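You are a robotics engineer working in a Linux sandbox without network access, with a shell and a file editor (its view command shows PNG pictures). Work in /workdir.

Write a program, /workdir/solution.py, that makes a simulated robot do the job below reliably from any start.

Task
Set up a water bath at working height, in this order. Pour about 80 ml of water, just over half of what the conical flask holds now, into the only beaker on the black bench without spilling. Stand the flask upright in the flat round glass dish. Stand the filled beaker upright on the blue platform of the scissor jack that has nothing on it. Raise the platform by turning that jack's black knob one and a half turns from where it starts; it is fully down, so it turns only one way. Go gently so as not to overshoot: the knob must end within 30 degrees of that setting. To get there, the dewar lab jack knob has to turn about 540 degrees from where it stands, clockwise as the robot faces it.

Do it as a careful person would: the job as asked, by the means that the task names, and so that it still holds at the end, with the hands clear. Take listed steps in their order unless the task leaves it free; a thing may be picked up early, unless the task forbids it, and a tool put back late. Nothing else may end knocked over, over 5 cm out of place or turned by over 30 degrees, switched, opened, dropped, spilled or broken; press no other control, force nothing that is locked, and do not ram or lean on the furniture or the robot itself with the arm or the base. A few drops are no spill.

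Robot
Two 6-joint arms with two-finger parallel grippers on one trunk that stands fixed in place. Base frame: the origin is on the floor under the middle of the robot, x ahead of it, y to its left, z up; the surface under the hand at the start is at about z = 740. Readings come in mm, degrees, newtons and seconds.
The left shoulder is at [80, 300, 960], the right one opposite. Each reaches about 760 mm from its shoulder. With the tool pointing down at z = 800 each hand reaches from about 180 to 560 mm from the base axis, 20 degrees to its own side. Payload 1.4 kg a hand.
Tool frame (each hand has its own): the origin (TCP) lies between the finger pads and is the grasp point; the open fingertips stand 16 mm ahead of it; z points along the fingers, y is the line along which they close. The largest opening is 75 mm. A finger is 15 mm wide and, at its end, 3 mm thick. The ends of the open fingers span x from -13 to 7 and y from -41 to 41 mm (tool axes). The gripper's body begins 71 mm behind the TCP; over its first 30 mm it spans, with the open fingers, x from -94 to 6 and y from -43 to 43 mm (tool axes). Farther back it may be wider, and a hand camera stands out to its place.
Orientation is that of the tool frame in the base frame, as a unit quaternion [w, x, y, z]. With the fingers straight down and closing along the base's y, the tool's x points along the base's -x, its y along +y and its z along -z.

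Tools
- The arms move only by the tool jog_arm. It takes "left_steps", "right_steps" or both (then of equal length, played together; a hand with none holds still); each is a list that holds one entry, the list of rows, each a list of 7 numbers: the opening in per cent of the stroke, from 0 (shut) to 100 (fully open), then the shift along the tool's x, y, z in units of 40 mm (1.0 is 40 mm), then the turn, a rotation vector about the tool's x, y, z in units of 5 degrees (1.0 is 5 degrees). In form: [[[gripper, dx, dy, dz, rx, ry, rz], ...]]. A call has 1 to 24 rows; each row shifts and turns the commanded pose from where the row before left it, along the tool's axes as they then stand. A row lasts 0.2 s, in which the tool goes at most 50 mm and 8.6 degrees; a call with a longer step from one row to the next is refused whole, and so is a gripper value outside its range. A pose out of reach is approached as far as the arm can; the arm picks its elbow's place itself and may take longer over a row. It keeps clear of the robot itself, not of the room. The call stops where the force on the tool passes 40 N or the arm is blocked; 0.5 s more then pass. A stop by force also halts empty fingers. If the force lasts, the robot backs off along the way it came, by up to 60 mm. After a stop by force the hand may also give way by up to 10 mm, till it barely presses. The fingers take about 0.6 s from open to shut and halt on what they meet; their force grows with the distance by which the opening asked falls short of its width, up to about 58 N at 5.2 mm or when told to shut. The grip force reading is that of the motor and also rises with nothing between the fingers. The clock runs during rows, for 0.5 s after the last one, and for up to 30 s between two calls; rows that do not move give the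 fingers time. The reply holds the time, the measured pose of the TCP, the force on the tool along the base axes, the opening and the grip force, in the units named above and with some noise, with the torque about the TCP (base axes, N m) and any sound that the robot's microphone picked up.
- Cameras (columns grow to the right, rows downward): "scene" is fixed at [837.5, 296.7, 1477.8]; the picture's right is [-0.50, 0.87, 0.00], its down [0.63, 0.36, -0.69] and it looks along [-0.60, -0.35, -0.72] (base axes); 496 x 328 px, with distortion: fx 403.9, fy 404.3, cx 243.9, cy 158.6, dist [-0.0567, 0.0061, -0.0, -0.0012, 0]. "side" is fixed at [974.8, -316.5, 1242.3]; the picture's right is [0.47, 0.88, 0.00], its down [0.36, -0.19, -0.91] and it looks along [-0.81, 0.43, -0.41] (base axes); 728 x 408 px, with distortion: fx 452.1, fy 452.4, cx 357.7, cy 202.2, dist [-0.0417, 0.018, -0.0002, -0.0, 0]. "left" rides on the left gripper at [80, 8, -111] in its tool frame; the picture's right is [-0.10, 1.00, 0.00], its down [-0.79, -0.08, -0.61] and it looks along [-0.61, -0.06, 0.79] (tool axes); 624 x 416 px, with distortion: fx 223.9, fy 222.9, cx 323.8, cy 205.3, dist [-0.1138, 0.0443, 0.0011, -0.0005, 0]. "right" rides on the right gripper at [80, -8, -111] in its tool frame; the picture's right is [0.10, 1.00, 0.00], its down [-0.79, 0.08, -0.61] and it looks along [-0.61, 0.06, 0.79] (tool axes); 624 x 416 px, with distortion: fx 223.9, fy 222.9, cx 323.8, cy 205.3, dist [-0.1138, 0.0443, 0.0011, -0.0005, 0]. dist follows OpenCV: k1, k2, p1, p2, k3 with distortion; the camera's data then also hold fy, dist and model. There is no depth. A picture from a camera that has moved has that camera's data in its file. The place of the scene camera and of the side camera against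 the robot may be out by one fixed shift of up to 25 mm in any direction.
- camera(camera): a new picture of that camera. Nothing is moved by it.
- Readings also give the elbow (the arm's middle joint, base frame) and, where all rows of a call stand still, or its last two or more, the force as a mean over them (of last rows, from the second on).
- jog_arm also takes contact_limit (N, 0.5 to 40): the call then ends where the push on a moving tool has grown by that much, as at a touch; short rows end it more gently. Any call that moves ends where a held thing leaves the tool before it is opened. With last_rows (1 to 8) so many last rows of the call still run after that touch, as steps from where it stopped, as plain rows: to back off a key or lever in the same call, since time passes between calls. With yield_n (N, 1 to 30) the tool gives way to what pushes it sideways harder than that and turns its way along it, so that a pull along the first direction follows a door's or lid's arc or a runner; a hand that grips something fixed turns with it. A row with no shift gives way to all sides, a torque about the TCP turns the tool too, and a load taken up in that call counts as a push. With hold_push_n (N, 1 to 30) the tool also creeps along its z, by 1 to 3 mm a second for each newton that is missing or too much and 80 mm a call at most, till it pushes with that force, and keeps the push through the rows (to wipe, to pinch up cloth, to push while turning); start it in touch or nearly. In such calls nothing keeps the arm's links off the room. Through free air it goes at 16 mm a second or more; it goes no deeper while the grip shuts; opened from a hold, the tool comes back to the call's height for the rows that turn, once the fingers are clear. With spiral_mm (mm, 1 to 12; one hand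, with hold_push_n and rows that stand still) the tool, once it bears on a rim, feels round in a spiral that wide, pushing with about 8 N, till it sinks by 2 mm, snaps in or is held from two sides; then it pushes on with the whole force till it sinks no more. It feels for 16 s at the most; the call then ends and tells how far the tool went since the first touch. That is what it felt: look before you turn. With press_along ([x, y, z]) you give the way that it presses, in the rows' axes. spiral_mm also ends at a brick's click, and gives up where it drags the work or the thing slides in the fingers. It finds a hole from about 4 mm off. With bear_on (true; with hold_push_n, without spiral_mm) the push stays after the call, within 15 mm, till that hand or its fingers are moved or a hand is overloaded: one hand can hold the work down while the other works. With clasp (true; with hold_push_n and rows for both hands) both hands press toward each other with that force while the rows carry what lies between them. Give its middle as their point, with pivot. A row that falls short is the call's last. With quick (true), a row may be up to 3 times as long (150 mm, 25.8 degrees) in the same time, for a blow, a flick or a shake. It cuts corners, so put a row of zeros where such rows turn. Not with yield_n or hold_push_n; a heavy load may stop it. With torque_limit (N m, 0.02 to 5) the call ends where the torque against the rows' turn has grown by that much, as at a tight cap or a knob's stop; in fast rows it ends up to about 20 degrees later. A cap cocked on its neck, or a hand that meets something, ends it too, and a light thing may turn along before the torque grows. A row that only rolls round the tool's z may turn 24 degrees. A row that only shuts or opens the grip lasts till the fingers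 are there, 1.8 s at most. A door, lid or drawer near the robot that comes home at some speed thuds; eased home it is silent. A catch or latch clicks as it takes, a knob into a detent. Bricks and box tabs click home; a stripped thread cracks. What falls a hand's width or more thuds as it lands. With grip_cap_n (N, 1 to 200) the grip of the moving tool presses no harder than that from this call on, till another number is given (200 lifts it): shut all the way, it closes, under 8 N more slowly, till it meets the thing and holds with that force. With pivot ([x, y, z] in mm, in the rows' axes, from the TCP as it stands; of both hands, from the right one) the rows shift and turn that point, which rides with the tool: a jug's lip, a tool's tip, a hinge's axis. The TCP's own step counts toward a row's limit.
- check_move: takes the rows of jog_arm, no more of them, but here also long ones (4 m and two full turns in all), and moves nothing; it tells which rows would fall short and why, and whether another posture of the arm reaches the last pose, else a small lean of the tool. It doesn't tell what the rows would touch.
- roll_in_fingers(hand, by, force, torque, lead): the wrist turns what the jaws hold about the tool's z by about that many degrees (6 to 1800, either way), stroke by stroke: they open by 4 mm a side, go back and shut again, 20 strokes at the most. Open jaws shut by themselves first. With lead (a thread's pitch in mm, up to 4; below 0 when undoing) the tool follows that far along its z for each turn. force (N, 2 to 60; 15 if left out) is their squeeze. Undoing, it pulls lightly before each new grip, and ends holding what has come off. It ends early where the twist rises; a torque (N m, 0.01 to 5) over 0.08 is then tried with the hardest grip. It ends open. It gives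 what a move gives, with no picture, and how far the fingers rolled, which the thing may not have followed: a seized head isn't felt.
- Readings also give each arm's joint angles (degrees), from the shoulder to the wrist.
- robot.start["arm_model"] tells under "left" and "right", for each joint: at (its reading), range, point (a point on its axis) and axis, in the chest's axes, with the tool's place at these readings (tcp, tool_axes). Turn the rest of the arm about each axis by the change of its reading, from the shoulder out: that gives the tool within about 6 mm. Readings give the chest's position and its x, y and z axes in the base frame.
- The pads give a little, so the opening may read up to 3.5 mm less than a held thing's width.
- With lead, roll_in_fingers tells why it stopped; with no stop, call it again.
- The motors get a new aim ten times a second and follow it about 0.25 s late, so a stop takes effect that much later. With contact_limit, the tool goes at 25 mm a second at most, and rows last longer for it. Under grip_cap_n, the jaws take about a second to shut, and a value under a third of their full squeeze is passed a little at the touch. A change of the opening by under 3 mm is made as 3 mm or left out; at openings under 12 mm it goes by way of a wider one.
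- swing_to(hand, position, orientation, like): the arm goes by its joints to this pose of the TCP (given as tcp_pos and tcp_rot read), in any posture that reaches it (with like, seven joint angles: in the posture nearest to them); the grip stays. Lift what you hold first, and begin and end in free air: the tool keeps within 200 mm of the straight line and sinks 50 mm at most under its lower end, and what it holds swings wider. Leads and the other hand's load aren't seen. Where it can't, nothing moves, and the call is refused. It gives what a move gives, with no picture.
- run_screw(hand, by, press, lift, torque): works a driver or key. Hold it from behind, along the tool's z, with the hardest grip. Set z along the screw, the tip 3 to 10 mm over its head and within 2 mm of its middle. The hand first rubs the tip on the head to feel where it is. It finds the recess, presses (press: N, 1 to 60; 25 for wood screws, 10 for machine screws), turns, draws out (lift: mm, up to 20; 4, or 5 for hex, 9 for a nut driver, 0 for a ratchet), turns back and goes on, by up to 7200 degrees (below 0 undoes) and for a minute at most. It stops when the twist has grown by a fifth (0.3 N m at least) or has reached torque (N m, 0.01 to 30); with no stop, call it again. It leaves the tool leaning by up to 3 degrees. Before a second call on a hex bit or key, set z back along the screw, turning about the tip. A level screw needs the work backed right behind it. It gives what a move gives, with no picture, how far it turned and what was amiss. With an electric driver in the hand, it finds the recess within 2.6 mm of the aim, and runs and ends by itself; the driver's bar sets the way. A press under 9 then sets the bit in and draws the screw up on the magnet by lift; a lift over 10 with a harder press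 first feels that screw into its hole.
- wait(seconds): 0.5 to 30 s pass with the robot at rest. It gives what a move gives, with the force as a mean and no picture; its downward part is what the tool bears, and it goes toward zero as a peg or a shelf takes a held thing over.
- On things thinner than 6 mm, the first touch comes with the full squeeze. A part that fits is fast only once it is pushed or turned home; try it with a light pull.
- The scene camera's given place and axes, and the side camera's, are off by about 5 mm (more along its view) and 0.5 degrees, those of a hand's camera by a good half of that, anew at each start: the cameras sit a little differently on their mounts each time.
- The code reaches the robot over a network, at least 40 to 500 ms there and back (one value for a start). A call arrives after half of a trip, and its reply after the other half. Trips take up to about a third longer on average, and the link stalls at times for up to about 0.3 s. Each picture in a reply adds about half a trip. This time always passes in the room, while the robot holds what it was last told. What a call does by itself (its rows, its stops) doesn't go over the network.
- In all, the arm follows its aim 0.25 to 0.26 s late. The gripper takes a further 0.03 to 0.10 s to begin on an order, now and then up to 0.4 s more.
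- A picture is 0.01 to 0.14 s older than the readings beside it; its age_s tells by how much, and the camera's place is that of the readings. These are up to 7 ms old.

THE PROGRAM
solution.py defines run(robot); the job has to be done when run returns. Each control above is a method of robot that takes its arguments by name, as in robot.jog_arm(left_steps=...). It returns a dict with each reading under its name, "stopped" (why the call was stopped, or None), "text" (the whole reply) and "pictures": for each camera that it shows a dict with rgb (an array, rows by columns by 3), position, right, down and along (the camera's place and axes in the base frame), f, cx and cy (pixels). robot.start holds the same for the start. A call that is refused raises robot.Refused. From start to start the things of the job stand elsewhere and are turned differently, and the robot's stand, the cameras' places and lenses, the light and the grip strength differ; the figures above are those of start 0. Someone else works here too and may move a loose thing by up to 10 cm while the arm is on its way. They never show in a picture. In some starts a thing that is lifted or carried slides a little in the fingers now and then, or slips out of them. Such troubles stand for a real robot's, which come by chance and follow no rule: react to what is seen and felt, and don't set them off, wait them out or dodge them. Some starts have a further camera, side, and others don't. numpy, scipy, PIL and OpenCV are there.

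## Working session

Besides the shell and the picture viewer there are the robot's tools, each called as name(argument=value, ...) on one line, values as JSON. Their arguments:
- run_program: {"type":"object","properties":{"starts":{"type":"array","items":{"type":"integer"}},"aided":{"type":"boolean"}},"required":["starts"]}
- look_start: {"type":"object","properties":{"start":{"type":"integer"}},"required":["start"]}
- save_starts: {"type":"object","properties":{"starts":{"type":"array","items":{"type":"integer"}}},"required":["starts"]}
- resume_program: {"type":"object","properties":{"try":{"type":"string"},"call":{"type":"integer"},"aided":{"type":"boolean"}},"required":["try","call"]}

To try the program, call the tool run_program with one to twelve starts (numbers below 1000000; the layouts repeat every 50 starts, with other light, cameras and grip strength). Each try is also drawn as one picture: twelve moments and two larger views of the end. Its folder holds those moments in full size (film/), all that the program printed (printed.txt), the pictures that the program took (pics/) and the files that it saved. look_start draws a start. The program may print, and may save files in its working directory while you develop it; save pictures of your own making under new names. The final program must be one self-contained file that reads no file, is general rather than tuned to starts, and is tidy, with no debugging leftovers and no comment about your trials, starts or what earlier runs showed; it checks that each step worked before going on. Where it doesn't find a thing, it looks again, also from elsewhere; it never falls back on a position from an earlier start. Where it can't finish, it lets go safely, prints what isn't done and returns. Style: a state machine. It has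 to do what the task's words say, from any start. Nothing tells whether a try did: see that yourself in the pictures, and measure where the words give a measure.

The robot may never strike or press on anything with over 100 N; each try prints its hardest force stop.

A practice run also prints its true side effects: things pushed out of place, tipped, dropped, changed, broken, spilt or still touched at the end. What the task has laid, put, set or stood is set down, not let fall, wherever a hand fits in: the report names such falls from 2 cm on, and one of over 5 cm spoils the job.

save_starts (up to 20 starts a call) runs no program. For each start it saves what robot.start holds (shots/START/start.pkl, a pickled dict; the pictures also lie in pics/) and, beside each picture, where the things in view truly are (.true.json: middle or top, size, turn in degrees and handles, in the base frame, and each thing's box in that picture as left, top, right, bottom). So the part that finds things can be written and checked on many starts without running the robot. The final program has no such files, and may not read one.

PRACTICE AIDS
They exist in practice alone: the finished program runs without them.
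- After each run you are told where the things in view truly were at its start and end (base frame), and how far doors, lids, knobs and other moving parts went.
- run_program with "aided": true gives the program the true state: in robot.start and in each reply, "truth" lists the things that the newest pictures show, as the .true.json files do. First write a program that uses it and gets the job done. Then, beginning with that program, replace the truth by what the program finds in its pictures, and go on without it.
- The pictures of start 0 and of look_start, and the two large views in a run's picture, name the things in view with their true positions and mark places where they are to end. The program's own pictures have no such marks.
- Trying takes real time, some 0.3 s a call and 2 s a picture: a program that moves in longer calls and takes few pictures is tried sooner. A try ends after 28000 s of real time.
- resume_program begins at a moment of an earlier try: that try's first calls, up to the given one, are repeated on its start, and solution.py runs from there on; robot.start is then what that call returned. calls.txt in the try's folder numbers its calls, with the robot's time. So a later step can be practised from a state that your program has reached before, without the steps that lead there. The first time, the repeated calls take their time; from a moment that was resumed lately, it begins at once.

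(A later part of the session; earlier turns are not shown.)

```bash
cd /workdir; cat src/p1_geom.py src/p2_cal.py
```

```text
import copy
import itertools

import cv2
import numpy as np
from scipy import ndimage
from scipy.optimize import least_squares
from scipy.spatial.transform import Rotation

DEG = np.pi / 180
UP = np.array([0.0, 0.0, 1.0])
BENCH = 740.0


# ---------------------------------------------------------------- geometry

def unit(v):
    v = np.asarray(v, float)
    return v / np.linalg.norm(v, axis=-1, keepdims=True)


def turn(vector):
    """Rotation matrix of a rotation vector in degrees."""
    return cv2.Rodrigues(np.asarray(vector, float) * DEG)[0]


def turn_of(matrix):
    """Rotation vector, in degrees, of a rotation matrix."""
    return Rotation.from_matrix(matrix).as_rotvec() / DEG


def rot_x(a):
    c, s = np.cos(a * DEG), np.sin(a * DEG)
    return np.array([[1, 0, 0], [0, c, -s], [0, s, c]])


def rot_y(a):
    c, s = np.cos(a * DEG), np.sin(a * DEG)
    return np.array([[c, 0, s], [0, 1, 0], [-s, 0, c]])


def rot_z(a):
    c, s = np.cos(a * DEG), np.sin(a * DEG)
    return np.array([[c, -s, 0], [s, c, 0], [0, 0, 1]])


def heading(a):
    return np.array([np.cos(a * DEG), np.sin(a * DEG), 0.0])


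def azimuth(v):
    return np.arctan2(v[1], v[0]) / DEG


def wrap(a, period=360.0):
    return (a + period / 2) % period - period / 2


def at_height(p, z):
    return np.array([p[0], p[1], z], float)


def tool_axes(az, dip, roll=0.0):
    """Tool whose fingers head to `az`, `dip` degrees below level, with the camera beneath at roll 0."""
    return rot_z(az) @ rot_y(90 + dip) @ rot_z(roll)


def compose(a, b):
    return a[0] + a[1] @ b[0], a[1] @ b[1]


def invert(a):
    return -a[1].T @ a[0], a[1].T


def moved(pose, shift):
    return pose[0] + shift, pose[1]


def balls_at(balls, pose):
    return np.c_[balls[:, :3] @ pose[1].T + pose[0], balls[:, 3]]


def between(a, b, step, angle):
    """Poses from a (left out) to b on a straight line, at most `step` mm and `angle` degrees apart."""
    w = turn_of(a[1].T @ b[1])
    n = int(max(1, np.ceil(np.linalg.norm(b[0] - a[0]) / step), np.ceil(np.linalg.norm(w) / angle)))
    return [(a[0] + (b[0] - a[0]) * k / n, a[1] @ turn(w * k / n)) for k in range(1, n + 1)]


def smooth(stations, step, angle):
    """Poses along a chain of straight lines, evenly paced but easing in and out."""
    lengths = [max(np.linalg.norm(b[0] - a[0]) / step, np.linalg.norm(turn_of(a[1].T @ b[1])) / angle, 1e-6)
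               for a, b in zip(stations, stations[1:])]
    gone = np.r_[0, np.cumsum(lengths)]
    n = int(np.ceil(gone[-1])) + 3
    pace = np.cumsum(np.minimum(np.minimum(np.arange(1, n + 1), np.arange(n, 0, -1)), 4))
    poses = []
    for t in np.interp(pace / pace[-1] * gone[-1], gone, np.arange(len(gone))):
        i = min(int(t), len(lengths) - 1)
        (p, R), (p1, R1) = stations[i:i + 2]
        poses.append((p + (p1 - p) * (t - i), R @ turn(turn_of(R.T @ R1) * (t - i))))
    return poses


# ---------------------------------------------------------------- the arms' kinematics

SIDE = {"left": 1, "right": -1}
JOINT_LOW = np.array([-148.0, -88, 2, -88, 2, -118])
JOINT_HIGH = np.array([173.0, 118, 175, 88, 178, 118])
UPPER_ARM, FOREARM, WRIST_LINK = 264.0, np.array([-60.0, 0, 245]), 74.0
WRIST_TO_TCP = np.array([44.0, 0, 166.3])
CAMERA_PLACE = {h: np.array([80.0, 8 * s, -111]) for h, s in SIDE.items()}
CAMERA_AXES = {h: unit([[-0.098 * s, 0.995, 0], [-0.787, -0.077 * s, -0.612], [-0.609, -0.06 * s, 0.791]]).T
               for h, s in SIDE.items()}


def arm_root(hand):
    return np.array([60.0, 300 * SIDE[hand], 960])


def chain(hand, q):
    """Shoulder, elbow, the two wrist points and the TCP, and the tool's axes."""
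    m = -SIDE[hand]
    R = rot_z(m * q[0])
    points = [arm_root(hand) + 20 * R[:, 0]]
    for angle, link in zip(q[1:4], (UPPER_ARM * UP, FOREARM, WRIST_LINK * UP)):
        R = R @ rot_y(angle)
        points.append(points[-1] + R @ link)
    R = R @ rot_x(m * (q[4] - 90)) @ rot_z(m * q[5])
    return np.array(points + [points[-1] + R @ WRIST_TO_TCP]), R


def forward(hand, q):
    points, R = chain(hand, q)
    return points[-1], R


def inverse(hand, pose):
    """Joint angles (elbow up) that reach a pose, whatever their limits; None beyond the arm's length."""
    p, R = pose
    m = -SIDE[hand]
    w = p - R @ WRIST_TO_TCP - arm_root(hand)
    base = azimuth(w)
    M = rot_z(-base) @ R
    yaw, pitch = -np.arcsin(np.clip(M[1, 2], -1, 1)), np.arctan2(M[0, 2], M[2, 2])
    roll = azimuth(((rot_y(pitch / DEG) @ rot_x(yaw / DEG)).T @ M)[:, 0])
    r = np.hypot(w[0], w[1]) - 20 - WRIST_LINK * np.sin(pitch)
    z = w[2] - WRIST_LINK * np.cos(pitch)
    fore = np.linalg.norm(FOREARM)
    cosine = (r * r + z * z - UPPER_ARM ** 2 - fore ** 2) / (2 * UPPER_ARM * fore)
    if abs(cosine) > 1:
        return None
    bend = np.arccos(cosine)
    shoulder = np.arctan2(r, z) - np.arctan2(fore * np.sin(bend), UPPER_ARM + fore * cosine)
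    elbow = bend + np.arctan2(-FOREARM[0], FOREARM[2])
    return np.array([m * base, shoulder / DEG, elbow / DEG, wrap((pitch - shoulder - elbow) / DEG),
                     90 + m * yaw / DEG, m * roll])


def joint_margin(q):
    """Degrees left to the nearest joint limit; the stretched elbow counts as one."""
    if q is None:
        return -90.0
    return min((q - JOINT_LOW).min(), (JOINT_HIGH - q).min(), q[2] - 22)


# ---------------------------------------------------------------- pictures

class View:
    """A picture with its camera model. `p` and `R` are the best estimate of where the camera stood."""

    def __init__(self, name, picture):
        self.name = name
        self.rgb = np.asarray(picture["rgb"])
        u, _, v = np.linalg.svd(np.array([picture["right"], picture["down"], picture["along"]], float).T)
        self.p, self.R = np.array(picture["position"], float), u @ v
        self.given = (self.p, self.R)
        self.f = np.array([picture["f"], picture.get("fy", picture["f"])], float)
        self.centre = np.array([picture["cx"], picture["cy"]], float)
        self.dist = np.array(picture.get("dist", np.zeros(5)), float)
        self.free = np.ones(self.rgb.shape[:2], bool)
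        self.joints, self.slack, self.jack_marks = None, np.zeros(6), None
        self.layers = {}

    def shifted(self, x):
        other = copy.copy(self)
        other.p, other.R = self.p + x[:3], turn(x[3:]) @ self.R
        return other

    def distortion(self, x, y):
        k1, k2, p1, p2, k3 = self.dist
        r2 = np.minimum(x * x + y * y, 9.0)
        return (1 + r2 * (k1 + r2 * (k2 + r2 * k3)),
                2 * p1 * x * y + p2 * (r2 + 2 * x * x), p1 * (r2 + 2 * y * y) + 2 * p2 * x * y)

    def project(self, points):
        c = (np.asarray(points, float) - self.p) @ self.R
        z = np.maximum(c[..., 2], 1e-3)
        x, y = np.clip(c[..., 0] / z, -9, 9), np.clip(c[..., 1] / z, -9, 9)
        g, dx, dy = self.distortion(x, y)
        return np.stack([x * g + dx, y * g + dy], -1) * self.f + self.centre

    def local_rays(self, uv):
        t = (np.asarray(uv, float) - self.centre) / self.f
        x, y = t[..., 0], t[..., 1]
        for _ in range(20):
            g, dx, dy = self.distortion(x, y)
            x, y = (x + (t[..., 0] - dx) / g) / 2, (y + (t[..., 1] - dy) / g) / 2
        return unit(np.stack([x, y, np.ones_like(x)], -1))

    def shows(self, uv):
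        """Which of these pixels lie in the picture and are not hidden by the hand itself."""
        h, w = self.free.shape
        inside = (uv[..., 0] > 2) & (uv[..., 0] < w - 3) & (uv[..., 1] > 2) & (uv[..., 1] < h - 3)
        return inside & self.free[np.clip(uv[..., 1], 0, h - 1).astype(int), np.clip(uv[..., 0], 0, w - 1).astype(int)]

    def hide_hand(self, opening):
        """Masks the fingers and the gripper's body, drawn from their outline in the tool's axes."""
        local = copy.copy(self)
        local.p, local.R = CAMERA_PLACE[self.name], CAMERA_AXES[self.name]
        mask = np.zeros(self.free.shape, np.uint8)
        g = opening / 2
        parts = [[(x, s * y, z) for x, y, z in ((8, g, 17), (-14, g, 17), (8, g + 4, 17), (8, g, -70),
                                               (8, g + 31, -56), (8, g + 31, -70), (-45, g, -56), (-45, g + 31, -56))]
                 for s in (1, -1)]
        parts.append([(x, y, z) for x in (-60, -5) for y in (-50, 50) for z in (-60, -130)])
        for part in parts:
            corners = np.array(part, float)
            mix = np.linspace(0, 1, 7)[:, None, None, None]
            outline = local.project((corners[:, None] * mix + corners[None] * (1 - mix)).reshape(-1, 3))
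            cv2.fillConvexPoly(mask, cv2.convexHull(np.clip(outline, -2000, 2000).astype(np.int32)), 1)
        self.free = cv2.dilate(mask, np.ones((9, 9), np.uint8)) == 0

    def layer(self, name):
        if name not in self.layers:
            rgb = cv2.GaussianBlur(self.rgb.astype(np.float32), (0, 0), 0.7)
            self.layers.update(blue=rgb[..., 2], blueness=rgb[..., 2] - rgb[..., 0],
                               paint=((rgb[..., 2] - rgb[..., 0] > 0.36 * rgb[..., 2] + 4)
                                      & (rgb[..., 2] - rgb[..., 1] > 0.17 * rgb[..., 2] + 2)).astype(np.float32),
                               grey=np.sqrt(rgb.mean(2) + 8))
        return self.layers[name]

    def grain(self, blur):
        """Per pixel, as complex numbers of size 1 where distinct: the lines' doubled direction, and the way to the light."""
        if blur not in self.layers:
            grey = self.layer("grey")
            slope = cv2.Scharr(grey, -1, 1, 0) + 1j * cv2.Scharr(grey, -1, 0, 1)
            energy = ndimage.gaussian_filter(abs(slope) ** 2, blur)
            energy += 4 * np.percentile(energy[self.free], 25) + 1e-3
            self.layers[blur] = (ndimage.gaussian_filter(-slope ** 2, blur) / energy,
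                                 ndimage.gaussian_filter(slope, blur) / np.sqrt(energy))
        return self.layers[blur]


def sample(image, uv):
    return ndimage.map_coordinates(image, [uv[..., 1], uv[..., 0]], order=1, mode="nearest")


def plan_grid(centre, half, cell, z):
    """Points of a level square at height z; rows run along x and columns along y."""
    s = np.arange(-half, half + cell / 2, cell)
    x, y = np.meshgrid(centre[0] + s, centre[1] + s, indexing="ij")
    return np.stack([x, y, np.full_like(x, z)], -1)


# ---------------------------------------------------------------- the jack, and the arms' calibration against it

PLATE_HALF = np.array([91.5, 98.4])
PLATE_TOP, FOOT_TOP = BENCH + 56, BENCH + 3.5


class Jack:
    """The jack's place. Its own x points from the knob into the jack, its y to the left, and z is the base's."""

    def __init__(self, x, y, yaw):
        self.origin, self.yaw, self.R = np.array([x, y, 0.0]), yaw, rot_z(yaw)

    def to_base(self, points):
        return np.asarray(points, float) @ self.R.T + self.origin

    def to_own(self, points):
        return (np.asarray(points, float) - self.origin) @ self.R

    def edges(self, eye):
        """Ends of the four edges of the platform and the four of the foot, as their outline is seen from `eye`."""
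        corners = np.array([[-1, -1], [1, -1], [1, 1], [-1, 1]]) * PLATE_HALF
        outward = np.array([[0, -1], [1, 0], [0, 1], [-1, 0]])
        near = ((self.to_own(eye)[:2] - corners) * outward).sum(1) > 0
        z = np.r_[PLATE_TOP - 1.0 * near, np.where(near, BENCH, FOOT_TOP)]
        ends = [self.to_base(np.c_[np.tile(c, (2, 1)), z]) for c in (corners, np.roll(corners, -1, 0))]
        return ends[0], ends[1], np.c_[np.tile(outward, (2, 1)), np.zeros(8)] @ self.R.T

    def covers(self, eye, points, z, margin):
        """Whether the sight lines to these points cross the plate at height z."""
        hit = eye + (points - eye) * ((z - eye[2]) / (points[:, 2] - eye[2]))[:, None]
        return (abs(self.to_own(hit)[:, :2]) < PLATE_HALF + margin).all(1)

    def marks(self, view, reach, count=32):
        """Finds the plates' edges within `reach` pixels of where they are expected: (edge numbers, rays)."""
        a, b, outward = self.edges(view.p)
        edge = np.repeat(np.arange(8), count)
        points = a[edge] + (b - a)[edge] * np.tile(np.linspace(0.04, 0.96, count), 8)[:, None]
        margin = 3 + reach
        backed = (edge < 4) & self.covers(view.p, points, FOOT_TOP, margin)
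        good = ~((edge >= 4) & self.covers(view.p, points, PLATE_TOP, margin)) & ~(backed & (reach > 4))
        uv = view.project(points)
        along = view.project(points + unit(b - a)[edge]) - uv
        normal = unit(np.c_[-along[:, 1], along[:, 0]] + 1e-9)
        normal *= -np.sign(((view.project(points + outward[edge]) - uv) * normal).sum(1))[:, None]
        steps = np.arange(-reach, reach + 0.01, 0.25)
        line = uv[:, None] + normal[:, None] * steps[:, None]
        rise = sample(view.layer("blueness"), line + normal[:, None]) - sample(view.layer("blueness"), line - normal[:, None])
        best = rise.argmax(1)
        found = line[np.arange(len(edge)), best]
        good &= (rise.max(1) > 7) & (best > 0) & (best < len(steps) - 1) & view.shows(found)
        good &= sample(view.layer("paint"), found + 3 * normal) > 0.5
        return edge[good], view.local_rays(found[good])

    def misfit(self, view, marks):
        """Distances in pixels between found marks and the edges."""
        a, b, _ = self.edges(view.p)
        return (marks[1] @ view.R.T * unit(np.cross(a - view.p, b - view.p))[marks[0]]).sum(1) * view.f[0]


def find_platform(views, centre, half):
    """Best match of the platform's rectangle to the blue paint in these views: (Jack, share that is blue)."""
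    cell = 4.0
    grid = plan_grid(centre, half, cell, PLATE_TOP)
    blue, seen = np.zeros(grid.shape[:2], np.float32), np.zeros(grid.shape[:2], np.float32)
    for view in views:
        uv = view.project(grid)
        shown, paint = view.shows(uv), sample(view.layer("paint"), uv)
        weight = shown * (1.0 if view.name in SIDE else 0.2 + 0.5 * paint)
        blue += weight * paint
        seen += weight
    vote = ((2 * blue - seen) / (seen + 0.3)).astype(np.float32)
    offsets = plan_grid((0, 0), 160, cell, 0)
    best = (-np.inf,)
    for yaw in np.arange(-88.0, 90, 2):
        beyond = (abs(offsets @ rot_z(yaw))[..., :2] - PLATE_HALF).max(-1)
        inside = (beyond < 0).astype(np.float32)
        score = cv2.filter2D(vote, -1, inside - ((beyond >= 0) & (beyond < 16)), borderType=cv2.BORDER_CONSTANT)
        i = np.unravel_index(score.argmax(), score.shape)
        if score[i] > best[0]:
            best = (score[i], i, yaw, inside)
    _, i, yaw, inside = best
    share = cv2.filter2D((vote > 0).astype(np.float32), -1, inside / inside.sum(), borderType=cv2.BORDER_CONSTANT)[i]
    return Jack(grid[i][0], grid[i][1], yaw), float(share)


class Calibration:
    """Where the hands and their cameras truly are, fitted to the jack's edges in all pictures so far.

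    Per arm: six joint offsets, a shift and turn of its root, and a shift and turn of the camera on its mount.
    Each picture has a little slack of its own on top of that.
    """

    SPREAD = np.r_[0.7, 0.7, 0.7, 2.2, 2.2, 2.2, 5, 3, 2, 0.3, 0.4, 0.3, 2, 2, 2, 0.3, 0.3, 0.3]
    SLACK = np.r_[0.7, 0.7, 0.7, 0.13, 0.13, 0.13]

    def __init__(self, jack=None):
        self.errors = {hand: np.zeros(18) for hand in SIDE}
        self.jack, self.views = jack, []

    def merit(self):
        """How many marks in all its views the fit explains."""
        return sum((abs(self.jack.misfit(view, view.jack_marks)) < 1).sum() for view in self.views)

    @staticmethod
    def _true(hand, q, e):
        p, R = forward(hand, q + e[:6])
        tilt = turn(e[9:12])
        return arm_root(hand) + e[6:9] + tilt @ (p - arm_root(hand)), tilt @ R

    def true_pose(self, hand, q):
        return self._true(hand, q, self.errors[hand])

    def joints_for(self, hand, pose):
        """The joint readings at which the tool truly has this pose, or None."""
        e = self.errors[hand]
        tilt = turn(e[9:12])
        q = inverse(hand, (arm_root(hand) + tilt.T @ (pose[0] - arm_root(hand) - e[6:9]), tilt.T @ pose[1]))
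        return None if q is None else q - e[:6]

    def camera_pose(self, view, e):
        p0, R0 = forward(view.name, view.joints)
        p, R = self._true(view.name, view.joints, e)
        return p + R @ (R0.T @ (view.given[0] - p0) + e[12:15]), R @ turn(e[15:18]) @ R0.T @ view.given[1]

    def place(self, view):
        p, R = self.camera_pose(view, self.errors[view.name])
        view.p, view.R = p + view.slack[:3], turn(view.slack[3:]) @ R

    def lock_on(self, view, jack, spread):
        """Aligns one view by itself with the jack, from several first guesses; keeps the marks if they fit."""
        best = (0, None)
        guesses = [(0, 0, 0)] + ([] if spread < 1 else [(3, 0, 0), (-3, 0, 0), (0, 3, 0), (0, -3, 0)])
        prior = spread * np.r_[6, 6, 6, 3, 3, 3]
        for guess in guesses:
            x = np.r_[0, 0, 0, view.R @ np.array(guess, float)]
            for reach in (r for r in (24, 12, 6, 3, 2.5) if r <= 24 * spread):
                marks = jack.marks(view.shifted(x), reach)
                if len(marks[0]) < 20:
                    break
                x = least_squares(lambda y: np.r_[jack.misfit(view.shifted(y), marks), y / prior], x,
                                  loss="soft_l1" if reach > 20 else "cauchy", f_scale=reach / 5, max_nfev=12).x
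            else:
                close = abs(jack.misfit(view.shifted(x), marks)) < 1.0
                merit = close.sum() - 2 * np.sum((x / prior) ** 2)
                if merit > best[0] and (np.bincount(marks[0][close] % 4, minlength=4) >= 6).sum() >= 2:
                    best = (merit, (marks[0][close], marks[1][close]))
        view.jack_marks = best[1] if best[0] >= 25 else None
        return view.jack_marks is not None

    def add(self, view, spread):
        """Places a new view, and learns from it if it shows the jack."""
        self.place(view)
        if self.jack is None or not self.lock_on(view, self.jack, spread):
            return False
        self.views.append(view)
        self.solve()
        return True

    def solve(self, rounds=4):
        first = {"left": 3, "right": 21}
        for _ in range(rounds):
            n = 39 + 6 * len(self.views)
            weight = 1 / np.r_[1e3, 1e3, 1e3, self.SPREAD, self.SPREAD, np.tile(self.SLACK, len(self.views))] ** 2
            state = np.concatenate([np.zeros(3), self.errors["left"], self.errors["right"]] + [v.slack for v in self.views])
            for k, view in enumerate(self.views):
                weight[39 + 6 * k:45 + 6 * k] /= 1 + np.sum((view.slack / self.SLACK) ** 2) / 15
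            normal, pull = np.diag(weight), -weight * state
            for k, view in enumerate(self.views):
                e, jack = self.errors[view.name], self.jack
                r = jack.misfit(view, view.jack_marks)
                by_pose = np.array([jack.misfit(view.shifted(d), view.jack_marks) - r for d in np.eye(6) * 0.01]).T / 0.01
                by_jack = np.array([Jack(*(np.r_[jack.origin[:2], jack.yaw] + d)).misfit(view, view.jack_marks) - r
                                    for d in np.eye(3) * 0.01]).T / 0.01
                if "sensitivity" not in view.layers:
                    p0, R0 = self.camera_pose(view, e)
                    view.layers["sensitivity"] = np.array([np.r_[p - p0, turn_of(R @ R0.T)] for p, R in (
                        self.camera_pose(view, e + d) for d in np.eye(18) * 0.01)]).T / 0.01
                J = np.zeros((len(r), n))
                J[:, :3], J[:, 39 + 6 * k:45 + 6 * k] = by_jack, by_pose
                J[:, first[view.name]:first[view.name] + 18] = by_pose @ view.layers["sensitivity"]
                w = 1 / 0.6 ** 2 / (1 + (r / max(0.6, 1.5 * np.median(abs(r)))) ** 2)
                normal += J.T @ (J * w[:, None])
                pull -= J.T @ (r * w)
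            step = np.linalg.solve(normal, pull)
            self.jack = Jack(*(np.r_[self.jack.origin[:2], self.jack.yaw] + step[:3]))
            for hand, i in first.items():
                self.errors[hand] = self.errors[hand] + step[i:i + 18]
            for k, view in enumerate(self.views):
                view.slack = view.slack + step[39 + 6 * k:45 + 6 * k]
                self.place(view)
```

```bash
cd /workdir; cat src/p3_glass.py src/p4_knob.py src/p5_arm.py
```

```text
# ---------------------------------------------------------------- glassware

class Glass:
    """A round glass thing.

    `foot` is the ring (radius, height) whose near half stands out bright against the bench, `rings` are seen all
    round, `walls` are the straight runs (r0, z0, r1, z1) of its outline, and `posts` (radius, top) enclose it.
    """

    def __init__(self, name, foot, rings, walls, posts, threshold):
        self.name, self.posts, self.threshold = name, posts, threshold
        self.radius, self.height = max(posts)[0], posts[-1][1]
        self.arcs = np.array([(*foot, a) for a in np.linspace(-75, 75, 24)]
                             + [(r, z, a) for r, z in rings for a in np.linspace(0, 360, int(0.8 * r), endpoint=False)]).T
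        self.wall = np.array([(r0 + (r1 - r0) * t, z0 + (z1 - z0) * t, (r1 - r0) / (z1 - z0), side)
                              for r0, z0, r1, z1 in walls for t in np.linspace(0, 1, int((z1 - z0) / 7))
                              for side in (1, -1)]).reshape(-1, 4).T

    def outline(self, eyes):
        """Points and directions of its visible lines, foot first, in its own axes, for each of these eye points."""
        facing = np.arctan2(eyes[:, 1:2], eyes[:, :1])
        r, z, a = self.arcs
        a = facing + a * DEG
        arcs = np.stack([r * np.cos(a), r * np.sin(a), z + 0 * a, -np.sin(a), np.cos(a), 0 * a], -1)
        r, z, slope, side = self.wall
        a = facing + side * np.arccos(np.clip((r + slope * (eyes[:, 2:] - z)) / np.hypot(eyes[:, :1], eyes[:, 1:2]), -1, 1))
        walls = np.stack([r * np.cos(a), r * np.sin(a), z + 0 * a, slope * np.cos(a), slope * np.sin(a), 1 + 0 * a], -1)
        lines = np.concatenate([arcs, walls], 1)
        return lines[..., :3], lines[..., 3:]

    def balls(self):
        """Balls (x, y, z, radius) that cover it, in its own axes."""
        return np.array([(*((r - 12) * heading(a) + z * UP), 12) for (r, top), z in zip(self.posts, (12, 42, 78, 132))
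                         for a in range(0, 360, 45)])

    def match(self, views, places, blur, axes=np.eye(3)):
        """How well the pictures show the thing with its foot at each of these places: about 0 (not at all) to 1."""
        total, count = np.zeros(len(places)), np.zeros(len(places))
        for view in views:
            points, tangents = self.outline((view.p - places) @ axes)
            points = points @ axes.T + places[:, None]
            uv = view.project(points)
            along = view.project(points + tangents @ axes.T) - uv
            along = np.exp(1j * np.arctan2(along[..., 1], along[..., 0]))
            lines, steps = view.grain(blur)
            fit = (sample(lines, uv) / along ** 2).real
            fit[:, :24] += (1j * sample(steps, uv[:, :24]) / along[:, :24]).real
            shown = view.shows(uv)
            total += (fit * shown).sum(1)
            count += shown.sum(1)
        return total / np.maximum(count, 0.75 * points.shape[1] * np.sqrt(len(views)))

    def refine(self, views, place):
        for half, cell in ((4.0, 1.0), (1.0, 0.25)):
            places = plan_grid(place, half, cell, place[2]).reshape(-1, 3)
            score = self.match(views, places, 0.8)
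            place = places[score.argmax()]
        return place, float(score.max())

    def search(self, views, places):
        """The best of these places for the thing, refined: (place, match)."""
        score = np.concatenate([self.match(views, part, 1.6) for part in np.array_split(places, len(places) // 2000 + 1)])
        found = []
        for _ in range(3):
            peak = places[score.argmax()]
            found.append(self.refine(views, peak))
            score[np.linalg.norm(places - peak, axis=1) < 9] = -1
        return max(found, key=lambda f: f[1])


FLASK = Glass("flask", (41.3, 4.3), ((17, 145),), ((41.2, 6, 20.5, 86), (15.7, 106, 16.2, 139)),
              ((42, 30), (35, 60), (28, 100), (19, 146)), 0.8)
BEAKER = Glass("beaker", (33.8, 3.8), ((34.6, 95.8),), ((33.9, 8, 34.1, 90),), ((35, 30), (35, 60), (38, 96)), 0.62)
DISH = Glass("dish", (43.2, 3), ((43, 2.5), (43.2, 15)), (), ((45, 15),), 0.56)


def fit_in_hand(thing, view, tool, grasp):
    """The held thing's pose in the tool's axes that best fits the picture, starting from `grasp`: (pose, match).

    Between the pads it can only slide, and turn about the line along which they close.
    """
    best = (grasp, -np.inf)
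    for half, cell, angles, blur in ((24.0, 3.0, range(-16, 17, 2), 1.6), (3.0, 1.0, np.arange(-2, 2.1, 0.5), 0.8),
                                     (1.0, 0.33, np.arange(-0.5, 0.6, 0.25), 0.8)):
        start, best = best[0], (best[0], -np.inf)
        shifts = plan_grid((0, 0), half, cell, 0).reshape(-1, 3)[:, [0, 2, 1]]
        for angle in angles:
            places, axes = start[0] + shifts, rot_y(angle) @ start[1]
            score = thing.match([view], tool[0] + places @ tool[1].T, blur, tool[1] @ axes)
            if score.max() > best[1]:
                best = ((places[score.argmax()], axes), float(score.max()))
    return best


class LevelGauge:
    """Reads the beaker's content from the far edge of the water's surface, against a picture of it empty."""

    HEIGHTS = np.arange(-6, 50, 0.25)
    INNER_RADIUS = 33.3

    def __init__(self, view, place):
        self.empty = self.wall(view, place)
        self.floor = self.step(self.empty, -1, 8)[0]

    def wall(self, view, place):
        """The far wall's colours by height and direction."""
        around = np.array([heading(azimuth(place - view.p) + a) for a in np.linspace(-48, 48, 33)])
        uv = view.project(place + self.INNER_RADIUS * around + self.HEIGHTS[:, None, None] * UP)
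        return np.stack([sample(np.sqrt(view.rgb[..., c] + 8.0), uv) for c in range(3)], -1)

    def step(self, wall, low, high):
        """Height and size of the sharpest drop in brightness on the way up, between two heights."""
        grey = ndimage.gaussian_filter1d(wall.mean(-1), 5, axis=0, order=1)
        drop = -np.sort(grey, axis=1)[:, 6:-6].mean(1) * 12.5
        i = np.where((self.HEIGHTS >= low) & (self.HEIGHTS <= high), drop, -np.inf).argmax()
        return self.HEIGHTS[i], drop[i]

    def millilitres(self, view, place):
        change = abs(self.wall(view, place) - self.empty)
        height, size = self.step(change, self.floor + 2, 45)
        return np.pi * self.INNER_RADIUS ** 2 * (height - self.floor) / 1000 if size > 0.2 else 0.0


# ---------------------------------------------------------------- the knob

KNOB_X, KNOB_Z, KNOB_RISE = -125.5, BENCH + 28, 7.5 / 540
FAR_FROM_TIPS = np.r_[3:5, 8:28]


# ---------------------------------------------------------------- moving an arm

class Trouble(Exception):
    """A step did not work."""


class Arm:
    """Moves one hand to true poses, allowing for the calibration and for the lag and sag of its soft joints."""

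    LAG = np.array([0.18, 0.6, 0.42, 0.27, 0.29, 0.3])
    STIFFNESS = np.array([80.0, 80, 80, 10, 10, 10])

    def __init__(self, robot, hand, calibration):
        self.robot, self.hand, self.calibration = robot, hand, calibration
        self.opening = 100.0
        self.sag, self.direction = np.zeros(6), np.zeros(6)
        self.thing, self.grasp, self.mass = None, None, 0.0
        self.read(robot.start)
        self.command, self.target, self.in_step = self.reading, self.q, True

    def read(self, reply):
        w, x, y, z = reply[self.hand + "_tcp_rot"]
        self.reading = (np.array(reply[self.hand + "_tcp_pos"], float), Rotation.from_quat([x, y, z, w]).as_matrix())
        self.q = np.delete(np.array(reply[self.hand + "_joint angles"], float), 2)
        self.width = float(reply[self.hand + "_grip_width"])
        self.force = np.array(reply.get(self.hand + "_mean force", reply[self.hand + "_contact_force"]), float)
        self.reply = reply

    @property
    def pose(self):
        """Where the tool truly is."""
        p0, R0 = forward(self.hand, self.q)
        p, R = self.calibration.true_pose(self.hand, self.q)
        return p + R @ R0.T @ (self.reading[0] - p0), R @ R0.T @ self.reading[1]

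    @property
    def load_pose(self):
        """Where the held thing truly is."""
        return compose(self.pose, self.grasp)

    @property
    def load_balls(self):
        return None if self.thing is None else balls_at(self.thing.balls(), self.grasp)

    @property
    def aim(self):
        """The true pose that the tool was last sent to."""
        return self.calibration.true_pose(self.hand, self.target)

    def joints(self, pose):
        q = self.calibration.joints_for(self.hand, pose)
        if joint_margin(q) < -6:
            raise Trouble("a pose is out of the %s arm's reach" % self.hand)
        return np.clip(q, JOINT_LOW + 1, JOINT_HIGH - 1)

    def droop(self, q):
        """Degrees by which the load pulls each joint off its command."""
        if not self.mass:
            return np.zeros(6)
        centre = (self.grasp[0] + 45 * self.grasp[1][:, 2], np.eye(3))
        heights = np.array([compose(forward(self.hand, q + d), centre)[0][2] for d in np.vstack([np.zeros(6), np.eye(6)])])
        return -9.81e-3 * self.mass * (heights[1:] - heights[0]) / DEG ** 2 / self.STIFFNESS

    def _command_for(self, q):
        moving = abs(q - self.target) > 0.04
        self.direction = np.where(moving, np.sign(q - self.target), self.direction)
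        self.target = q
        command = q + self.sag + self.LAG * self.direction - self.droop(q)
        return forward(self.hand, np.clip(command, JOINT_LOW + 0.3, JOINT_HIGH - 0.3))

    def _send(self, commands, **options):
        """Plays commanded poses as rows. Returns why the robot stopped, or None."""
        rows, last = [], self.command
        for command in commands:
            for p, R in between(last, command, 48, 8.4):
                rows.append([self.opening, *(last[1].T @ (p - last[0]) / 40), *(turn_of(last[1].T @ R) / 5)])
                last = (p, R)
        self.command = last
        for k in range(0, len(rows), 24):
            steps = [[[float(x) for x in row] for row in rows[k:k + 24]]]
            self.read(self.robot.jog_arm(**{self.hand + "_steps": steps}, **options))
            stop = self.reply["stopped"] or ("out of reach" if "hand out of reach" in self.reply["text"] else None)
            if stop:
                self.command, self.target, self.direction = self.reading, self.q, np.zeros(6)
                self.in_step = False
                return stop
        return None

    def regain_step(self):
        """After a stop the robot's commanded pose is known only roughly; an absolute move makes it exact again."""
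        if self.in_step:
            return
        x, y, z, w = Rotation.from_matrix(self.command[1]).as_quat()
        try:
            self.read(self.robot.swing_to(hand=self.hand, position=self.command[0].tolist(), orientation=[w, x, y, z],
                                          like=np.insert(self.q, 2, 0).tolist()))
            self.in_step = not self.reply["stopped"]
        except self.robot.Refused:
            pass

    def lead(self, poses):
        """One row for each true pose."""
        stop = self.follow_joints([self.joints(pose) for pose in poses])
        if stop:
            raise Trouble("the %s arm was stopped: %s" % (self.hand, stop))

    def follow_joints(self, path, **options):
        return self._send([self._command_for(q) for q in path], **options)

    def move(self, pose, step=20.0, angle=5.0):
        """Straight line to a true pose."""
        self.lead(smooth([self.aim, pose], step, angle))

    def rest(self, rows=2, **options):
        return self._send([self.command] * rows, **options)

    def bear(self, mass):
        """Takes up a weight (kg), or hands it over to what the thing stands on, without moving the tool."""
        commands, sag = [], self.sag
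        for share, self.mass in zip(np.linspace(1, 0, 6), np.linspace(self.mass, mass, 6)):
            self.sag, self.direction = sag * share, self.direction * share
            commands.append(self._command_for(self.target))
        return self._send(commands[1:])

    def grip(self, width, rows=1, **options):
        self.opening = float(np.clip(width / 0.75, 0, 100))
        return self.rest(rows, **options)

    def settle(self, pose=None, tolerance=1.0, tries=5):
        """Works the joints through their friction until the tool is at the pose. Returns the error left, in mm."""
        pose = self.aim if pose is None else pose
        goal = self.joints(pose)
        for attempt in range(tries + 1):
            p, R = self.pose
            error = np.linalg.norm(p - pose[0]) + 1.0 * np.linalg.norm(turn_of(R.T @ pose[1]))
            if error < tolerance or attempt == tries:
                return error
            miss = goal - self.joints(self.pose)
            wanted = abs(miss) > 0.06
            self.sag = self.sag + wanted * (miss - (goal - self.target))
            self.direction = np.where(wanted, np.sign(miss), self.direction)
            self.target = np.where(wanted, goal, self.target)
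            self._send([self._command_for(self.target)] * 2)

    def look(self, spread=0.3):
        """A placed picture from the hand's camera, taken at rest."""
        self.rest(2)
        view = View(self.hand, self.robot.camera(camera=self.hand)["pictures"][self.hand])
        view.joints = self.q
        view.hide_hand(self.width)
        self.calibration.add(view, spread)
        return view
```

```bash
cd /workdir; cat src/p6_plan.py src/p7_rig.py
```

```text
# ---------------------------------------------------------------- what the arms must keep clear of

SHOULDER_PLATE = ((-100, -450, 795), (168, 450, 853))
BENCH_EDGE = -238.0


def look_pose(hand, point, az, elevation, distance, above=22.0, roll=0.0):
    """Tool pose whose camera looks toward `az` and down at a point that lies `above` degrees up the picture."""
    sight = rot_z(az) @ rot_y(90 + elevation)
    R = sight @ rot_z(90 + roll) @ rot_x(-above) @ CAMERA_AXES[hand].T
    return point - distance * sight[:, 2] - R @ CAMERA_PLACE[hand], R


def arm_balls(hand, q, opening=75.0):
    """Balls (x, y, z, radius) that cover the arm; the first ten are the fingers."""
    points, R = chain(hand, q)
    g = opening / 2
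    tool = np.array([(x, s * (g + y), z, r) for s in (1, -1) for x, y, z, r in (
        (-3, 2, 8, 9), (-10, 7, -20, 15), (-15, 13, -55, 20), (-50, 13, -60, 17), (-82, 13, -64, 12))]
        + [(x, y, -84, 24) for x in (-22, -66) for y in (-24, 24)]
        + [(-44, 0, z, 35) for z in (-115, -145, -175)]
        + [(88, 0, -121, 24), (50, 0, -125, 11), (20, 0, -125, 11)], float)
    upward = unit(points[3] - points[2])
    outward = np.cross(upward, rot_z(-SIDE[hand] * q[0])[:, 1])
    links = [(*(points[3] + 55 * outward), 42), (*points[2], 45), (*points[1], 50)]
    links += [(*(points[1] + (points[2] - points[1]) * t), 38) for t in (0.25, 0.5, 0.75)]
    links += [(*(points[0] + (points[1] - points[0]) * t), 40) for t in (0.4, 0.7)]
    return np.vstack([balls_at(tool, (points[-1], R)), links])


def box_gap(points, low, high):
    d = np.maximum(np.asarray(low) - points, points - np.asarray(high))
    return np.linalg.norm(np.maximum(d, 0), axis=1) + np.minimum(d.max(1), 0)


def post_gap(points, place, radius, top):
    d = np.c_[np.linalg.norm(points[:, :2] - place[:2], axis=1) - radius, points[:, 2] - top]
    return np.linalg.norm(np.maximum(d, 0), axis=1) + np.minimum(d.max(1), 0)


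class Room:
    """Free space: above the bench, off the robot, the jack, the glassware and the clutter round the work area."""

    def __init__(self, jack, posts=(), other_arm=None, ceiling_of_unknown=None):
        self.jack, self.posts, self.other_arm, self.unknown = jack, list(posts), other_arm, ceiling_of_unknown

    @staticmethod
    def robot_hides(eye, point):
        line = np.linspace(0, 1, 15)[:, None]
        return (box_gap(eye + (point - eye) * line, *SHOULDER_PLATE) < 42 * line[:, 0]).any()

    def gaps(self, balls, bench=True):
        p, own = balls[:, :3], self.jack.to_own(balls[:, :3])
        gaps = [p[:, 2] - BENCH * bench,
                box_gap(p, *SHOULDER_PLATE),
                post_gap(p, np.array([-40.0, 0]), 40, 2000),
                box_gap(own, (*-PLATE_HALF, 0), (*PLATE_HALF, PLATE_TOP)),
                box_gap(own, (-128, -28, 0), (0, 28, PLATE_TOP)),
                box_gap(own, (120, 120, 0), (900, 900, 905)), box_gap(own, (25, 325, 0), (900, 900, 840)),
                box_gap(own, (115, -900, 0), (900, -280, 935)), box_gap(own, (0, -900, 0), (900, -325, 785)),
                box_gap(own, (-120, -900, 0), (900, -570, 960))]
        gaps += [post_gap(p, *post) for post in self.posts]
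        if self.unknown is not None:
            gaps.append(box_gap(own, (-250, -900, 0), (900, 900, self.unknown)))
        gaps = np.min(gaps, axis=0) - balls[:, 3]
        return gaps if self.other_arm is None else np.minimum(gaps, self.arm_gaps(balls))

    def arm_gaps(self, balls):
        apart = np.linalg.norm(balls[:, None, :3] - self.other_arm[None, :, :3], axis=2) - self.other_arm[:, 3]
        return apart.min(1) - balls[:, 3] - 15

    def clearance(self, hand, q, opening=75.0, load=None):
        """Least gap, in mm, between the room and the arm with the balls that it carries (tool axes)."""
        balls = arm_balls(hand, q, opening)
        gap = min(self.gaps(balls).min(), (post_gap(balls[:22, :3], arm_root(hand), 55, 1010) - balls[:22, 3]).min())
        if load is not None:
            carried = balls_at(load, forward(hand, q))
            gap = min(gap, self.gaps(carried).min(), (post_gap(carried[:, :3], arm_root(hand), 55, 1010) - load[:, 3]).min())
        return gap


def joint_line(hand, a, b, step=30.0, angle=7.0):
    """Joint angles from a (left out) to b, in steps that move the tool by about `step` mm and `angle` degrees."""
    poses = [forward(hand, a + (b - a) * t) for t in np.linspace(0, 1, 5)]
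    need = max(max(np.linalg.norm(v[0] - u[0]) / step, np.linalg.norm(turn_of(u[1].T @ v[1])) / angle)
               for u, v in zip(poses, poses[1:]))
    n = max(1, int(np.ceil(4 * need)))
    return [a + (b - a) * k / n for k in range(1, n + 1)]


def find_route(hand, start, goal, room, opening=75.0, wanted=15.0):
    """A path of joint angles for the empty hand: direct, or by way of raised postures. None if all are blocked."""
    def raised(q, by):
        p, R = forward(hand, q)
        for share in (1.0, 0.7, 0.4):
            for lean in (0, 10, 20, 35):
                higher = inverse(hand, (p + by * share * UP, turn(-lean * rot_z(-SIDE[hand] * q[0])[:, 1]) @ R))
                if joint_margin(higher) > 0:
                    return higher
        return q

    at_start, at_goal = (room.clearance(hand, q, opening) - 2 for q in (start, goal))
    tucked = np.array([(start[0] + goal[0]) / 2, 0, 80, 60, 90, (start[5] + goal[5]) / 2])
    ways = [[]] + [via for by in (60, 130, 220) for via in (
        [raised(start, by)], [raised(goal, by)], [raised(start, by), raised(goal, by)])]
    ways += [[raised(start, 130), tucked, raised(goal, 130)],
             [raised(start, 130), np.r_[start[0], tucked[1:]], np.r_[goal[0], tucked[1:]], raised(goal, 130)]]
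    for via in ways:
        stations = [start, *via, goal]
        path = [q for a, b in zip(stations, stations[1:]) for q in joint_line(hand, a, b)]
        gone = np.cumsum([np.linalg.norm(forward(hand, a)[0] - forward(hand, b)[0]) for a, b in zip([start] + path, path)])
        needed = np.minimum(wanted, np.minimum(at_start + gone / 8, max(at_goal, 0) + (gone[-1] - gone) / 8))
        if all(room.clearance(hand, q, opening) >= gap for q, gap in zip(path, needed)):
            return path
    return None


# ---------------------------------------------------------------- both arms in the room

PARKED = np.array([-8.0, 0, 85, 60, 90, 0])
SURVEY_VIEWS = (((-70, 230, -30, 58, 330), (-70, 230, 25, 55, 330)),
                ((-130, 330, 0, 62, 280), (20, 220, 0, 55, 280), (-170, 120, 0, 60, 280)))
OTHER = {"left": "right", "right": "left"}
JACK_VIEWS = ((0, 52, 320), (-45, 58, 290), (35, 50, 335), (-20, 65, 300), (15, 45, 360))


class Rig:
    """The two arms, what is known of the bench, and the moves and looks that the steps are made of."""

    def __init__(self, robot):
        self.robot = robot
        self.calibration = Calibration()
        self.arms = {hand: Arm(robot, hand, self.calibration) for hand in SIDE}
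        self.places = {}
        self.rough_jack, self.ceiling = None, 925.0

    @property
    def jack(self):
        return self.calibration.jack or self.rough_jack

    def room(self, hand, without=(), other=None):
        """What this hand must keep clear of; `other` stands in for the other arm's joint angles."""
        neighbour = self.arms[OTHER[hand]]
        posts = [(place, radius, place[2] + top) for thing, place in self.places.items() if thing not in without
                 for radius, top in thing.posts]
        if other is None or neighbour.thing is not None:
            other = neighbour.q
        balls = arm_balls(neighbour.hand, other, neighbour.width)
        if neighbour.thing is not None:
            balls = np.vstack([balls, balls_at(neighbour.thing.balls(), neighbour.load_pose)])
        return Room(self.jack, posts, balls, self.ceiling)

    def go_joints(self, hand, q, without=()):
        arm = self.arms[hand]
        if self.room(hand).arm_gaps(arm_balls(hand, q)).min() < 15:
            self.park(OTHER[hand])
        path = find_route(hand, arm.target, q, self.room(hand, without), arm.width)
        if path is None and self.park(OTHER[hand]):
            path = find_route(hand, arm.target, q, self.room(hand, without), arm.width)
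        if path is None:
            raise Trouble("the %s arm has no free way" % hand)
        arm.sag = np.zeros(6)
        if arm.follow_joints(path):
            raise Trouble("the %s arm was stopped on its way" % hand)

    def go(self, hand, pose, without=()):
        self.go_joints(hand, self.arms[hand].joints(pose), without)

    def park(self, hand):
        """Draws an empty arm back out of the way. Returns whether it moved."""
        arm = self.arms[hand]
        if arm.thing is not None or abs(arm.target - PARKED).max() < 1:
            return False
        path = find_route(hand, arm.target, PARKED, self.room(hand), arm.width)
        if path is None:
            return False
        arm.sag = np.zeros(6)
        arm.follow_joints(path)
        arm.regain_step()
        return True

    def viewpoint(self, hand, point, az, elevation, distance, above=22.0, room=None):
        """The free pose nearest to the wanted one from which the hand's camera sees a point, or None."""
        room = room or self.room(hand, other=PARKED)
        options = sorted(itertools.product((0, -10, 10, -20, 20, -35, 35, -50, 50), (0, -6, 6, -13, 13, 20),
                                           (0, -20, 20, -40, 40), (0, 40)),
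                         key=lambda o: abs(o[0]) + 2 * abs(o[1]) + abs(o[2]) / 4 + o[3] / 2)
        for more_az, more_elevation, roll, more_distance in options:
            pose = look_pose(hand, point, az + more_az, elevation + more_elevation, distance + more_distance, above, roll)
            q = self.calibration.joints_for(hand, pose)
            eye = pose[0] + pose[1] @ CAMERA_PLACE[hand]
            if joint_margin(q) > 5 and room.clearance(hand, q) > 15 and not room.robot_hides(eye, point):
                return pose
        return None

    def look_at(self, hand, point, swing, elevation, distance, spread=0.3):
        """A picture of a point, taken `swing` degrees off the line from the shoulder, inward if positive."""
        az = azimuth(point - arm_root(hand)) + swing * SIDE[hand]
        pose = self.viewpoint(hand, point, az, elevation, distance)
        if pose is None:
            return None
        self.go(hand, pose)
        return self.arms[hand].look(spread)

    def find_jack(self):
        """Finds the jack and calibrates both arms against it."""
        for arm in self.arms.values():
            arm.grip(75)
            arm.move(moved(arm.aim, max(0.0, 960 - arm.aim[0][2]) * UP))
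        first = [View(name, picture) for name, picture in self.robot.start["pictures"].items()]
        for view in first:
            if view.name in SIDE:
                view.hide_hand(75)
        self.rough_jack = find_platform(first, (540, 0), 300)[0]
        self.calibration.jack = None
        if not any(self.sight_jack(hand) for hand in ("right", "left")):
            raise Trouble("the empty scissor jack was not found")
        for hand in ("right", "left"):
            self.calibrate(hand)

    def sight_jack(self, hand):
        """Looks for the platform with one hand, and tells by its sides' lengths which way the jack faces."""
        for spot in (self.rough_jack.origin, (540, 0), (540, -200), (540, 200)):
            view = self.look_at(hand, at_height(spot, PLATE_TOP), 0, 52, 320)
            jack, share = find_platform([view], spot, 260) if view else (None, 0)
            if share > 0.6:
                break
        else:
            return False
        self.rough_jack = jack
        views = [view] + [self.look_at(hand, at_height(jack.origin, PLATE_TOP), *way) for way in JACK_VIEWS[1:3]]
        trials = []
        for yaw in (jack.yaw - 90, jack.yaw, jack.yaw + 90):
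            if abs(yaw) < 70:
                trial = Calibration(Jack(*jack.origin[:2], yaw))
                for view in filter(None, views):
                    trial.add(copy.deepcopy(view), 1.3 if len(trial.views) < 2 else 0.5)
                trials.append(trial)
        best = max(trials, key=Calibration.merit)
        if len(best.views) >= 2:
            vars(self.calibration).update(vars(best))
        return self.calibration.jack is not None

    def calibrate(self, hand):
        for way in JACK_VIEWS:
            count = sum(view.name == hand for view in self.calibration.views)
            if count >= 3:
                return
            self.look_at(hand, at_height(self.jack.origin, PLATE_TOP), *way, spread=1.3 if count < 2 else 0.5)
        if sum(view.name == hand for view in self.calibration.views) < 2:
            raise Trouble("the %s camera could not be aligned with the jack" % hand)

    def free_places(self, thing, centre, half, cell):
        """Places on the bench round `centre` where the thing could be standing."""
        places = plan_grid(centre, half, cell, BENCH).reshape(-1, 3)
        room = Room(self.jack, [(place, other.radius, BENCH + 50) for other, place in self.places.items()
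                                if other is not thing and place[2] < BENCH + 10])
        gap = room.gaps(np.c_[places + 6 * UP, np.zeros(len(places))], bench=False)
        own = self.jack.to_own(places)
        return places[(gap > thing.radius - 12) & (own[:, 0] > BENCH_EDGE) & (own[:, 0] < 190) & (abs(own[:, 1]) < 520)]

    def spot(self, thing, view, half=125.0):
        """Where one picture shows the thing near its last known place, or None."""
        place, match = thing.search([view], self.free_places(thing, self.places[thing], half, 3.0))
        return place if match > thing.threshold else None

    def survey(self, things):
        """Searches the whole work area for these things, from more and more viewpoints."""
        for thing in things:
            self.places.pop(thing, None)
        self.ceiling, views = 890.0, {hand: [] for hand in SIDE}
        for ways in SURVEY_VIEWS:
            for hand in SIDE:
                for ahead, aside, *way in ways:
                    views[hand].append(self.look_at(hand, self.jack.to_base([ahead, aside * SIDE[hand], BENCH]), *way))
                self.park(hand)
            for thing in (thing for thing in things if thing not in self.places):
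                place, match = max((thing.search(list(filter(None, views[hand])), self.free_places(
                    thing, self.jack.to_base([-30, 250 * side, 0]), 300, 4.0)) for hand, side in SIDE.items()),
                    key=lambda found: found[1])
                if match > thing.threshold:
                    self.places[thing] = place
            if all(thing in self.places for thing in things):
                self.ceiling = None
                return
        raise Trouble("not found: the " + ", the ".join(thing.name for thing in things if thing not in self.places))

    def locate(self, thing, hand):
        """Looks at a thing from close by until two looks in a row agree on where it stands."""
        last = self.places.get(thing)
        for attempt, swing in enumerate((0, -30, 25, 0, -30, 25)):
            if attempt == 3 or thing not in self.places:
                self.survey([thing])
            view = self.look_at(hand, self.places[thing] + 0.3 * thing.height * UP, swing, 52, 260)
            place = view and self.spot(thing, view)
            if place is not None:
                self.places[thing] = place
                if last is not None and np.linalg.norm(place - last) < 7:
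                    return place
                last = place
        raise Trouble("the %s could not be located" % thing.name)

    def margin(self, hand, poses, room, opening=75.0, load=None, enough=-90.0):
        """The least of joint margin (degrees) and clearance (mm) over these poses; stops early below `enough`."""
        least = np.inf
        for pose in poses:
            q = self.calibration.joints_for(hand, pose)
            least = min(least, joint_margin(q))
            if least > enough:
                least = min(least, room.clearance(hand, q, opening, load))
            if least <= enough:
                break
        return least

    def best(self, hand, options, poses_of, room, opening=75.0, load=None, plenty=25.0):
        """The first of the options with plenty of margin, else the one with the most: (option, margin)."""
        best = (None, -20.0)
        for option in options:
            margin = self.margin(hand, poses_of(option), room, opening, load, best[1])
            if margin > best[1]:
                best = (option, margin)
            if margin >= plenty:
                break
        return best

    def carry(self, hand, goal):
        """Takes the held thing to a tool pose in free air: up as far as needed, round the shoulder, and down."""
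        arm, root = self.arms[hand], arm_root(hand)
        start = arm.aim

        def route(height, inward):
            ends = [(at_height(p, max(p[2], height)), R) for p, R in (start, goal)]
            bearings, radii = zip(*((azimuth(p - root), np.hypot(*(p - root)[:2])) for p, _ in ends))
            turning = [rot_z(-bearing) @ R for bearing, (_, R) in zip(bearings, ends)]
            swing, twist = wrap(bearings[1] - bearings[0]), turn_of(turning[1] @ turning[0].T)
            across = [(at_height(root + (np.interp(t, (0, 1), radii) - inward * np.sin(np.pi * t)) * heading(bearings[0] + swing * t),
                                 np.interp(t, (0, 1), (ends[0][0][2], ends[1][0][2]))),
                       rot_z(bearings[0] + swing * t) @ turn(twist * t) @ turning[0]) for t in np.linspace(0, 1, 13)]
            return [start, *across, goal]

        def poses_of(option):
            stations = route(*option)
            return [pose for a, b in zip(stations, stations[1:]) for pose in between(a, b, 25, 8)]

        lowest = max(start[0][2], goal[0][2])
        options = [(lowest + up, inward) for up in (0, 30, 60, 100, 140) for inward in (0, 50, -50, 100, -100)]
        for attempt in range(2):
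            room = self.room(hand)
            wanted = min(15.0, self.margin(hand, (start, goal), room, arm.width, arm.load_balls) - 1)
            option, margin = self.best(hand, options, poses_of, room, arm.width, arm.load_balls, wanted)
            if margin >= min(wanted, 6) and margin > -5:
                return arm.lead(smooth(route(*option), 14, 3))
            self.park(OTHER[hand])
        raise Trouble("there is no free way for the %s" % arm.thing.name)
```

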